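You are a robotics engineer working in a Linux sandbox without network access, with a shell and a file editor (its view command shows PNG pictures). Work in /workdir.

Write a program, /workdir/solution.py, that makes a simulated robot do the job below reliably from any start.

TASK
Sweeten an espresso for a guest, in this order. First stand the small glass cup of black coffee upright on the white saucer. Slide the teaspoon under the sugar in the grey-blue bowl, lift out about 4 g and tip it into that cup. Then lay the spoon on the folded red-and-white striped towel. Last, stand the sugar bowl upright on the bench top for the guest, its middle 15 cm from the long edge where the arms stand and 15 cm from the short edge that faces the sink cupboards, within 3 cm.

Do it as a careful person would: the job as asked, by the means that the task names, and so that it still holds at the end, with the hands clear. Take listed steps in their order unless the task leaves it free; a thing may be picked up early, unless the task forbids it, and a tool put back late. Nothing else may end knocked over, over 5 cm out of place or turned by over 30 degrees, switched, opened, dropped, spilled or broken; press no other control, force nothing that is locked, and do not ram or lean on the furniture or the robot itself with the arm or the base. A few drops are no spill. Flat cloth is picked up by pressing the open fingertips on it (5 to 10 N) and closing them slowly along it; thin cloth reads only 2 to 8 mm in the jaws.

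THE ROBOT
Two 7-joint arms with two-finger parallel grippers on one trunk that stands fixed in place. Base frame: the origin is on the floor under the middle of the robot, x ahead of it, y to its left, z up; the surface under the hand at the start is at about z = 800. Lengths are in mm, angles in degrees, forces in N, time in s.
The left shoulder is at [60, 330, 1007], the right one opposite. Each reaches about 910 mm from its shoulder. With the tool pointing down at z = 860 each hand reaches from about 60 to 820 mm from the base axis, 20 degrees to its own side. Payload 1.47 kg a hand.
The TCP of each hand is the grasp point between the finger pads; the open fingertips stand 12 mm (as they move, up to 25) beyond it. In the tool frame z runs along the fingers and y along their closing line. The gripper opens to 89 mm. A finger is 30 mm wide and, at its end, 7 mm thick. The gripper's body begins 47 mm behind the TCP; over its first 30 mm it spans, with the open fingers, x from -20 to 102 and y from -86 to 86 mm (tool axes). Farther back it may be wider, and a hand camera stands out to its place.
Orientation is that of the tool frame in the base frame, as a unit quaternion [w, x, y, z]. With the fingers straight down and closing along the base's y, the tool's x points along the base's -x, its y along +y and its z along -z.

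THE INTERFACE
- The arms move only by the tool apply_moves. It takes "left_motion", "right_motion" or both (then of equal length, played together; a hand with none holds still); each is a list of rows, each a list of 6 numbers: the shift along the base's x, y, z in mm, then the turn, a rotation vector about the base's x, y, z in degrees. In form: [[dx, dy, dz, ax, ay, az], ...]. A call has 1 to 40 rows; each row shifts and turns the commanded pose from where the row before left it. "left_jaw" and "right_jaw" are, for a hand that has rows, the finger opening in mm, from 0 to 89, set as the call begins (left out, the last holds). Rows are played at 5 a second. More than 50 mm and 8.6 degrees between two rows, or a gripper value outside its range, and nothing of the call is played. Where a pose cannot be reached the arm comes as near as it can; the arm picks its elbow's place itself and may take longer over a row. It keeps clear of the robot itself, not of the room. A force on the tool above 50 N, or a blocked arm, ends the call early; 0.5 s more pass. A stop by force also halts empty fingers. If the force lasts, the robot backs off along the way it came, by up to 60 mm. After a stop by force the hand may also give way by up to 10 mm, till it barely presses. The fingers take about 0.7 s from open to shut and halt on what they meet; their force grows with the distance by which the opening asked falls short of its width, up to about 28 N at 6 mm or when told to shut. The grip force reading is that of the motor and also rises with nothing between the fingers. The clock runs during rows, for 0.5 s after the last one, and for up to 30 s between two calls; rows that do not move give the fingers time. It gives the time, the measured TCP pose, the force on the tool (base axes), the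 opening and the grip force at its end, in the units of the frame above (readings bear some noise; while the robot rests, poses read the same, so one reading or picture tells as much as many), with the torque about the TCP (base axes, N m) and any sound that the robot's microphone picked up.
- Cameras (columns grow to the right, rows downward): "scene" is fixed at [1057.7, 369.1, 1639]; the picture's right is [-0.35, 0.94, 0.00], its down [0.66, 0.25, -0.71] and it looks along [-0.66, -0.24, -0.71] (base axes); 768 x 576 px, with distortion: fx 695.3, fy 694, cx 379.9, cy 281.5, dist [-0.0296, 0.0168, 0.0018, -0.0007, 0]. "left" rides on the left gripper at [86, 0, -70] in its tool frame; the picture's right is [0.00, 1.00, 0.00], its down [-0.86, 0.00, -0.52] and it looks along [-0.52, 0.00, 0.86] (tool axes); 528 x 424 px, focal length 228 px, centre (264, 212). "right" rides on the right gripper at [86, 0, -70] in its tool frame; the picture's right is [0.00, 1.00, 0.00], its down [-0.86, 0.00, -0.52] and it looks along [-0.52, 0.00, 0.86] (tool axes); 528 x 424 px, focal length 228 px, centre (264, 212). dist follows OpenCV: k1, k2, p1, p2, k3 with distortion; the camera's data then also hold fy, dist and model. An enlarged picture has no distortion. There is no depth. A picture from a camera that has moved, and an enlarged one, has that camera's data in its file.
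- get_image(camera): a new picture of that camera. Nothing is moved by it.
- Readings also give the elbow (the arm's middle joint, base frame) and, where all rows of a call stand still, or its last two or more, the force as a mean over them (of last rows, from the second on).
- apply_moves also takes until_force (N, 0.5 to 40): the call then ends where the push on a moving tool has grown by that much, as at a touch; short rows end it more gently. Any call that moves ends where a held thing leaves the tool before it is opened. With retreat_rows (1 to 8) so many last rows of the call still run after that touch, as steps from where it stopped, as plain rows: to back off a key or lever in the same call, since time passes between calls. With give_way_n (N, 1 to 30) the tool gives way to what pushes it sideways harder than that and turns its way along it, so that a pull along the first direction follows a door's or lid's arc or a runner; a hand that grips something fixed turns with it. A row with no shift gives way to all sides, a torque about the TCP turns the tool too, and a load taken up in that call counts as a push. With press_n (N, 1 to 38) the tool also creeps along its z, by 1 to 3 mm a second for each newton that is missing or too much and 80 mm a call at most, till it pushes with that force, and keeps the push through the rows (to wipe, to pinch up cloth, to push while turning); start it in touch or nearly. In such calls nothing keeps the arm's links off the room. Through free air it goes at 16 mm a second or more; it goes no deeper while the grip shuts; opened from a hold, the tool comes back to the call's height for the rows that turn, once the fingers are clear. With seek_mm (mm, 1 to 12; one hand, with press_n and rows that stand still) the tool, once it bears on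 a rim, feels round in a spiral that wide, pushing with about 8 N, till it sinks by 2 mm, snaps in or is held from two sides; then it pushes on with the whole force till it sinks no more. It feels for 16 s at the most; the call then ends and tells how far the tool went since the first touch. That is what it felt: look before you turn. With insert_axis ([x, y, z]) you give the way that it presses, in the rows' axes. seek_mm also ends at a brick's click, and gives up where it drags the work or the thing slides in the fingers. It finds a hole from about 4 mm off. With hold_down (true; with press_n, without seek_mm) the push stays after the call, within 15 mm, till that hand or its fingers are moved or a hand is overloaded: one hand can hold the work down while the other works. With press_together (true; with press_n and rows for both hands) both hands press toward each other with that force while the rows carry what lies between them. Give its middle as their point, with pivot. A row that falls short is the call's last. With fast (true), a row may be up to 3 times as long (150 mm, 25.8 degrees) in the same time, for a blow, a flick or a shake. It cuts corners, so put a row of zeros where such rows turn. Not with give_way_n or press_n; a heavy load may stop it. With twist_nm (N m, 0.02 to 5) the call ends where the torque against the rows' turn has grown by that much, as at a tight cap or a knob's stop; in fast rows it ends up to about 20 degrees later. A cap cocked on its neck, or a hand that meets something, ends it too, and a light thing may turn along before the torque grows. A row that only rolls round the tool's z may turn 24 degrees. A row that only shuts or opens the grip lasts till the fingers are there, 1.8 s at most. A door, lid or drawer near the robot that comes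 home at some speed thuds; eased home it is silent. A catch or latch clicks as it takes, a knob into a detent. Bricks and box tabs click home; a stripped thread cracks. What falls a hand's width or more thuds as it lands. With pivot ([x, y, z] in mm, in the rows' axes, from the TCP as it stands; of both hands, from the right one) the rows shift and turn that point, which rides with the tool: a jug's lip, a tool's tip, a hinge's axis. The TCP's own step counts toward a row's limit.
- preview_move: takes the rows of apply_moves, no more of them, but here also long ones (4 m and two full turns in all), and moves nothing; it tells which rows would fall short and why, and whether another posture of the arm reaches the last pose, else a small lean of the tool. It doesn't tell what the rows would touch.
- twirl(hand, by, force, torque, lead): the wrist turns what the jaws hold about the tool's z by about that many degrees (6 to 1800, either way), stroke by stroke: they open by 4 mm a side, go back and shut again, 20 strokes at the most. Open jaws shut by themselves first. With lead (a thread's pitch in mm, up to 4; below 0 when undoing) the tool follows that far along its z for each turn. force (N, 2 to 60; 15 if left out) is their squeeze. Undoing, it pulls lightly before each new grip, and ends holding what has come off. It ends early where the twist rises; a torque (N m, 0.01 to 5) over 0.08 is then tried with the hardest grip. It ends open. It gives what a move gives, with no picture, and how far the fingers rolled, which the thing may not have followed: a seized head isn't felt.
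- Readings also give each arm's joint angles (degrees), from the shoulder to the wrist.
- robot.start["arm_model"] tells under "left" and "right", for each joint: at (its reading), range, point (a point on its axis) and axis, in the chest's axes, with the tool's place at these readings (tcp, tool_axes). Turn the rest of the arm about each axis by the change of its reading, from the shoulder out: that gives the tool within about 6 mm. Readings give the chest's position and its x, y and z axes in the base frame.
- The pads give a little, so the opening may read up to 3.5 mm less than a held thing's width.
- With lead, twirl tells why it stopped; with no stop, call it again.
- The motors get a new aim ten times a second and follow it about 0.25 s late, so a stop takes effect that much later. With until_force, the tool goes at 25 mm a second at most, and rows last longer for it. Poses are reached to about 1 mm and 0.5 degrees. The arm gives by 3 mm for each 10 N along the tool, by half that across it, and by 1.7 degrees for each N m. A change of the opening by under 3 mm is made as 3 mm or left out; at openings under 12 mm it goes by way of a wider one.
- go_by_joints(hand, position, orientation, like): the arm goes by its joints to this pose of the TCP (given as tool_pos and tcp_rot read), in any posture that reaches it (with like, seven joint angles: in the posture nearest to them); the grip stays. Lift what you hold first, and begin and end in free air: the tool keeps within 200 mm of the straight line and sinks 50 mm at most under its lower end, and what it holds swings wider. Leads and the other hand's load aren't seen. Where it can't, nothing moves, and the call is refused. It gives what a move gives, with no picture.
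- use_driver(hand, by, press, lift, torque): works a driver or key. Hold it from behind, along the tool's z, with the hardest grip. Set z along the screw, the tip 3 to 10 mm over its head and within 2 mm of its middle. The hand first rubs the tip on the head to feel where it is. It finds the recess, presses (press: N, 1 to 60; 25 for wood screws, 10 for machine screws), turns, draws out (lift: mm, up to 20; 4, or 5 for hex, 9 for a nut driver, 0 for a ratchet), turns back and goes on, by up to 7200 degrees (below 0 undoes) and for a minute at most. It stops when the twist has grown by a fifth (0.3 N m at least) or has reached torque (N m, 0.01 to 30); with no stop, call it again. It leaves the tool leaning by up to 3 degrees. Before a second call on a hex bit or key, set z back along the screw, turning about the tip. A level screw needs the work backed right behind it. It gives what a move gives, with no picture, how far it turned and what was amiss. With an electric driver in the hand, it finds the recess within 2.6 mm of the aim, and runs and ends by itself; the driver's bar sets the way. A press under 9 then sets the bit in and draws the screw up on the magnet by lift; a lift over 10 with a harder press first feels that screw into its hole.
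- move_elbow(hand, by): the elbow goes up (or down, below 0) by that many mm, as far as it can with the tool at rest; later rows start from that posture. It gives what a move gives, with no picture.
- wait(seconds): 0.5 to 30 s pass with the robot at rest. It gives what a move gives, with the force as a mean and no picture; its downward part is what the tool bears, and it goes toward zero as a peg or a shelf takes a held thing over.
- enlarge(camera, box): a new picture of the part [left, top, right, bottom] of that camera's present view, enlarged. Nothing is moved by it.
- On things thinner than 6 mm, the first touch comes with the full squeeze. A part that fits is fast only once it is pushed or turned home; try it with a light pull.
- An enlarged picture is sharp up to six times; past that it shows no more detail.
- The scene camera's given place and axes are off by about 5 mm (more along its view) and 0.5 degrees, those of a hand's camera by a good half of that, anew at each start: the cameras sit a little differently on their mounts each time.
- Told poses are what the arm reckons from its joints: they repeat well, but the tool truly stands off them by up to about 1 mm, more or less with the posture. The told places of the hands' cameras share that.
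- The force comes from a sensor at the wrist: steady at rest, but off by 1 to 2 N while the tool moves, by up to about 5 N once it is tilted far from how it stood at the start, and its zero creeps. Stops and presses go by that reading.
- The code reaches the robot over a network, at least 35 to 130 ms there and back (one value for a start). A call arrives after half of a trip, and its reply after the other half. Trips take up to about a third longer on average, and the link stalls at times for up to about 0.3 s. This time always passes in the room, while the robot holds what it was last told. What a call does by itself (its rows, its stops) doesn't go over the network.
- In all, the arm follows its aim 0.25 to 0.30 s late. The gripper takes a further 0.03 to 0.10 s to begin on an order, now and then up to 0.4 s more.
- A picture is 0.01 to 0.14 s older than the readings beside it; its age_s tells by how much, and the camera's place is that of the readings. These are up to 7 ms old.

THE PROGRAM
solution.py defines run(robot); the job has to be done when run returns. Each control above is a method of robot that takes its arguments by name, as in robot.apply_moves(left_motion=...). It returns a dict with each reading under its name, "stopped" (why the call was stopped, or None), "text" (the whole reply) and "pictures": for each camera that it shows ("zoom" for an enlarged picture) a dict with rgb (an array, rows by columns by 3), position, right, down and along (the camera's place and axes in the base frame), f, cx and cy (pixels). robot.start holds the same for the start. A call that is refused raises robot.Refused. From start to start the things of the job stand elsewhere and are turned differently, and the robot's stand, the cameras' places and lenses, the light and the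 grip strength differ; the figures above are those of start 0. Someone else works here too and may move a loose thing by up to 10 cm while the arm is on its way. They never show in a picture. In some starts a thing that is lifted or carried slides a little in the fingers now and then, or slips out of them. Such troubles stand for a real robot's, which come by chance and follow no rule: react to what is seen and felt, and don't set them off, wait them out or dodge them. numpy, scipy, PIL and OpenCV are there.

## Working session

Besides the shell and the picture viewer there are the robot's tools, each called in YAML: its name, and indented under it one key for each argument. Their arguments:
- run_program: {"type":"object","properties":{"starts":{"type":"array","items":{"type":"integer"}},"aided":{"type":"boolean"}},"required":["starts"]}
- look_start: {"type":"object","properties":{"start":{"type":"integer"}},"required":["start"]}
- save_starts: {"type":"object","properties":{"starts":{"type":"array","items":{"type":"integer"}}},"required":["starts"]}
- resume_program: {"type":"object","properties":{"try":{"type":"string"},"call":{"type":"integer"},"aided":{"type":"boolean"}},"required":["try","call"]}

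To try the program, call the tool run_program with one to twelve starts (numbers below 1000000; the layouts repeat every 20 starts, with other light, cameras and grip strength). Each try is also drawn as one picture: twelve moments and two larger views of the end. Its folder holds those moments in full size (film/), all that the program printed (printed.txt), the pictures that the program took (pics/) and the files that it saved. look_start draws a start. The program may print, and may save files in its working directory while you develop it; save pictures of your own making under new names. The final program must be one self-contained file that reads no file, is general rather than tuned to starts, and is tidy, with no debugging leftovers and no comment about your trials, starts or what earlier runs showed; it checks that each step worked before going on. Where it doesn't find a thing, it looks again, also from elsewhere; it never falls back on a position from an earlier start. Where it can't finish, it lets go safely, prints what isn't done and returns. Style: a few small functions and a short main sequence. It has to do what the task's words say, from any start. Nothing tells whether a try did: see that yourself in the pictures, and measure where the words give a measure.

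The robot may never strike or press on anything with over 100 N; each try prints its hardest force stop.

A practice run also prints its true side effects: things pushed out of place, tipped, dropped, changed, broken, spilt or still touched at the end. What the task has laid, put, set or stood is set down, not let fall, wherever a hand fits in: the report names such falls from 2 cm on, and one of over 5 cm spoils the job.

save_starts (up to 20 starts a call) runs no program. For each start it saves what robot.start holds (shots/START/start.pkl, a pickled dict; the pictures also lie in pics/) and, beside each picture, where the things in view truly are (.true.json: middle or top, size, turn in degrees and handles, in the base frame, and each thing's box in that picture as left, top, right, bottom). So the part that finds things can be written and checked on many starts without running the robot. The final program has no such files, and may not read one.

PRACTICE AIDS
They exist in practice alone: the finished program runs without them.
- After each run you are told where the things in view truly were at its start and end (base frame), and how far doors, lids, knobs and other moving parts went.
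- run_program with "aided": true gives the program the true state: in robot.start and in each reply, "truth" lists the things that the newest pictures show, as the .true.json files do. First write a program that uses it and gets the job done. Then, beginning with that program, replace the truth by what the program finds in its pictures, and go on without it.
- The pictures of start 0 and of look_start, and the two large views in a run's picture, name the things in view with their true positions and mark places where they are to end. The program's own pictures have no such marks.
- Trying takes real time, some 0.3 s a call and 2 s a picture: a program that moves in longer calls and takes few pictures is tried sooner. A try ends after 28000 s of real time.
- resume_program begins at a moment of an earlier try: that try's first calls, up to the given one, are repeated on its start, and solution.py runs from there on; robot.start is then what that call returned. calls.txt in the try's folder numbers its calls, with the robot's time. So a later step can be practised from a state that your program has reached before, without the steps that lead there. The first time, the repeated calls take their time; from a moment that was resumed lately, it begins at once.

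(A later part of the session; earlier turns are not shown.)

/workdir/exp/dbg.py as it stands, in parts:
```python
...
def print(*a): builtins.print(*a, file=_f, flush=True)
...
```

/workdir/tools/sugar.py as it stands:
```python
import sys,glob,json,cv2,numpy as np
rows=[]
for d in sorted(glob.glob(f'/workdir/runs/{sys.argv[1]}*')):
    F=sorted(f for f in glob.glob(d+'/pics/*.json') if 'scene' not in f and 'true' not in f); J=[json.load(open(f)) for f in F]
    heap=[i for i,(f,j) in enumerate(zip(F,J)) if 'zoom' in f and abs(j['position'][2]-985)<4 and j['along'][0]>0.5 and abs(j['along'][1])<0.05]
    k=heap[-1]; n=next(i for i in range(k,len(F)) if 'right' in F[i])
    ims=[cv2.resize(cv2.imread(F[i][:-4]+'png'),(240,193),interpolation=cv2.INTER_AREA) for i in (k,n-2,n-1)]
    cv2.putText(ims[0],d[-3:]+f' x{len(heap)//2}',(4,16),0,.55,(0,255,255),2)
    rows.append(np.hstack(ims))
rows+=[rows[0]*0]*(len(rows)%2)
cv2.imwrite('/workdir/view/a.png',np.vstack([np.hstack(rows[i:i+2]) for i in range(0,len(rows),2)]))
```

```bash
cd /workdir && cmp solution.py exp/solution_final_v3a.py && cmp solution.py runs/056_start467/solution.py && cmp solution.py runs/055_start444/solution.py && python tools/sugar.py 056 && cat runs/05[56]_*/printed.txt | sort | uniq -c && grep -L -x "The job is done." runs/05[56]_*/printed.txt; grep -l "slipped" runs/05[56]_*/printed.txt; python - <<'P'
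import numpy as np
D={456:((501,294),-136,(508,304),(706,-119),(709,-117),(527,-330),(500,-100)),
457:((444,176),22,(432,170),(609,-173),(610,-171),(426,-329),(400,-100)),
458:((396,191),71,(392,178),(679,-310),(676,-310),(484,-330),(450,-100)),
459:((437,197),-115,(443,208),(674,-10),(675,-8),(486,-280),(450,-50)),
460:((450,340),128,(457,331),(607,-30),(604,-31),(423,-280),(400,-50)),
461:((502,109),39,(492,102),(651,-147),(653,-144),(480,-329),(450,-100)),
462:((487,122),22,(475,120),(720,-134),(720,-138),(533,-326),(500,-100)),
463:((526,321),64,(519,310),(722,-117),(718,-115),(531,-330),(500,-100)),
464:((417,230),51,(408,219),(652,28),(673,41),(483,-328),(450,-100)),
465:((518,142),-135,(526,150),(665,-261),(660,-258),(484,-280),(450,-50)),
466:((499,383),-126,(504,395),(665,-141),(665,-143),(480,-275),(450,-50)),
467:((425,376),-121,(433,385),(652,-88),(647,-90),(484,-277),(450,-50))}
for k,(c,y,s,sp,t,b,b0) in D.items():
    ax=np.array(c)-13*np.array([np.cos(np.radians(y)),np.sin(np.radians(y))])
    print(k,'cup off %.1f'%np.linalg.norm(ax-s),'spoon off %.1f'%np.linalg.norm(np.subtract(sp,t)),'bowl off %.1f'%np.linalg.norm(np.subtract(b,b0)-(30,-230)))
P
grep -n "#" solution.py
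```

```text
      3 The cup has slid in the left hand.
     24 The job is done.
      1 The spoon is not seen in the left hand.
      3 The spoon slipped out of the left hand.
      7 The spoon slipped out of the right hand.
runs/055_start447/printed.txt
runs/055_start449/printed.txt
runs/055_start452/printed.txt
runs/056_start459/printed.txt
runs/056_start460/printed.txt
runs/056_start461/printed.txt
456 cup off 2.5 spoon off 3.6 bowl off 3.0
457 cup off 1.1 spoon off 2.2 bowl off 4.1
458 cup off 0.7 spoon off 3.0 bowl off 4.0
459 cup off 0.9 spoon off 2.2 bowl off 6.0
460 cup off 1.6 spoon off 3.2 bowl off 7.0
461 cup off 1.2 spoon off 3.6 bowl off 1.0
462 cup off 2.9 spoon off 4.0 bowl off 5.0
463 cup off 1.5 spoon off 4.5 bowl off 1.0
464 cup off 1.2 spoon off 24.7 bowl off 3.6
465 cup off 1.7 spoon off 5.8 bowl off 4.0
466 cup off 3.0 spoon off 2.0 bowl off 5.0
467 cup off 2.5 spoon off 5.4 bowl off 5.0
16:# ---------------------------------------------------------------- poses
82:# ---------------------------------------------------------------- arms
227:# ---------------------------------------------------------------- fitting outlines to pictures
355:# ---------------------------------------------------------------- the things and their shapes
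358:SUGAR_DENSITY = 0.00137  # grams per cubic millimetre of the heap's side area times the scoop's half width
577:# ---------------------------------------------------------------- the job
579:# Poses of the hand, in the frame of the thing that it holds.
585:FACE_DOWN = place((0, 0), 15.6, 0, 4.6) @ turn("x", 180)  # how the spoon rests when it is turned over
587:RAISED, STEEP = 5.5, 17  # pitch of a spoon that lies face down, and of one that is propped on something
590:# Viewpoints to search from, one after the other.
601:# Arm postures, as joint angles.
```

View /workdir/view/a.png

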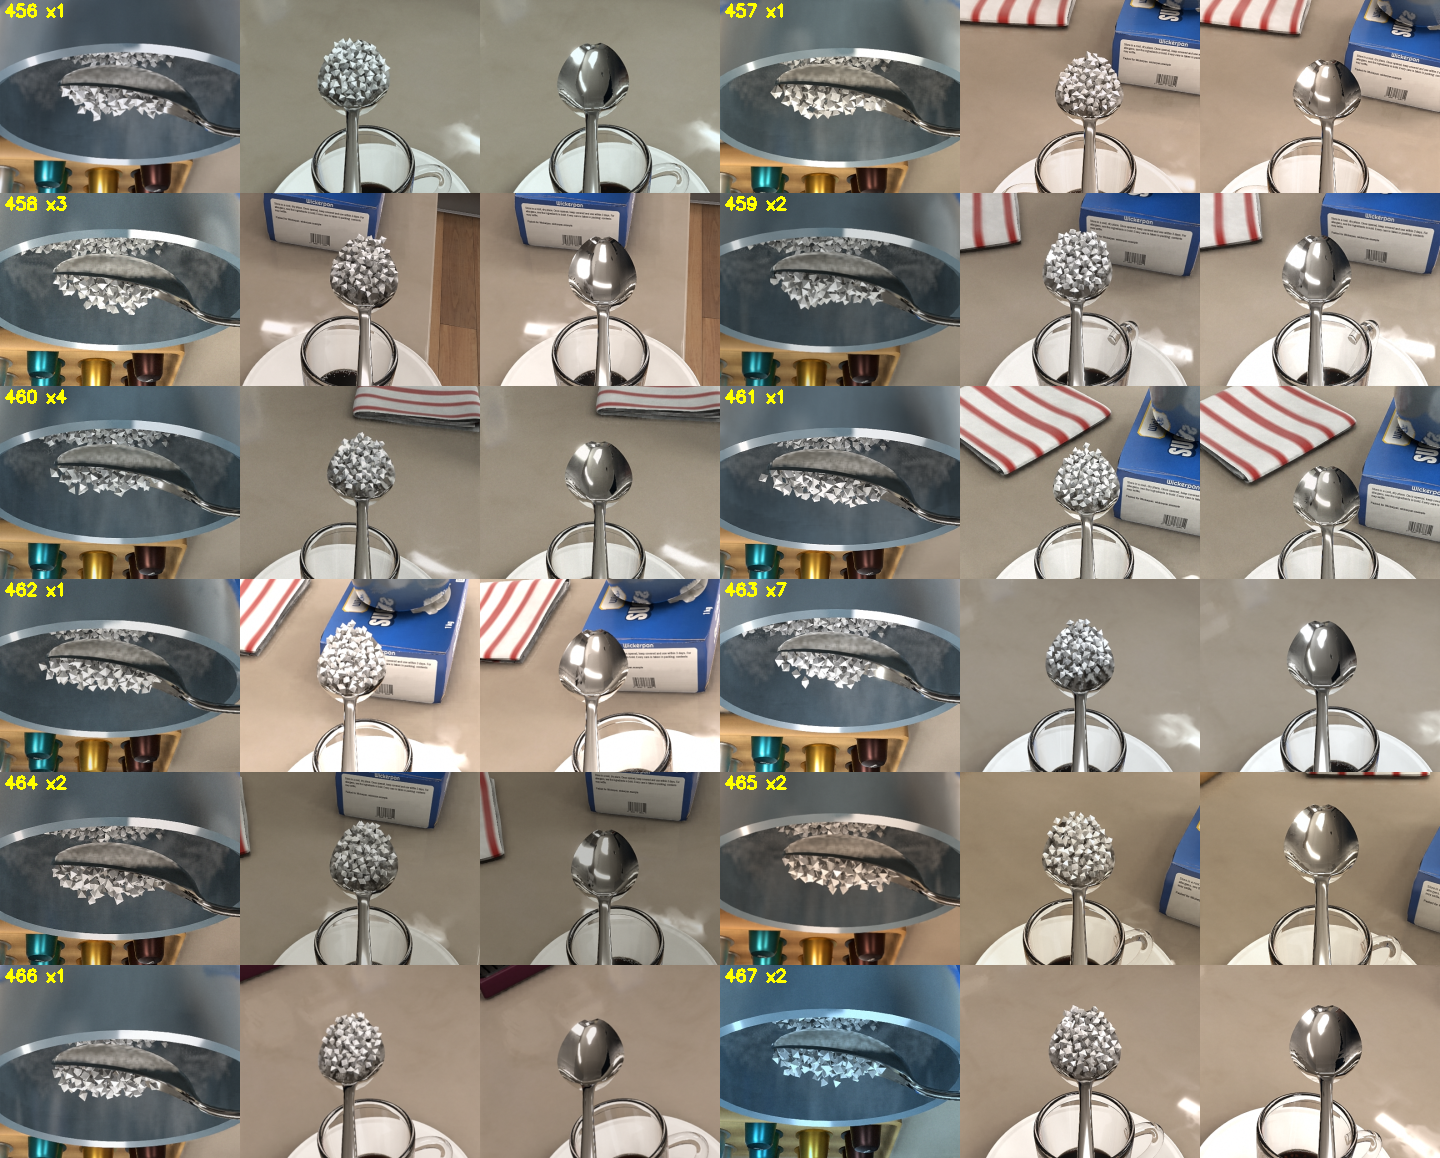

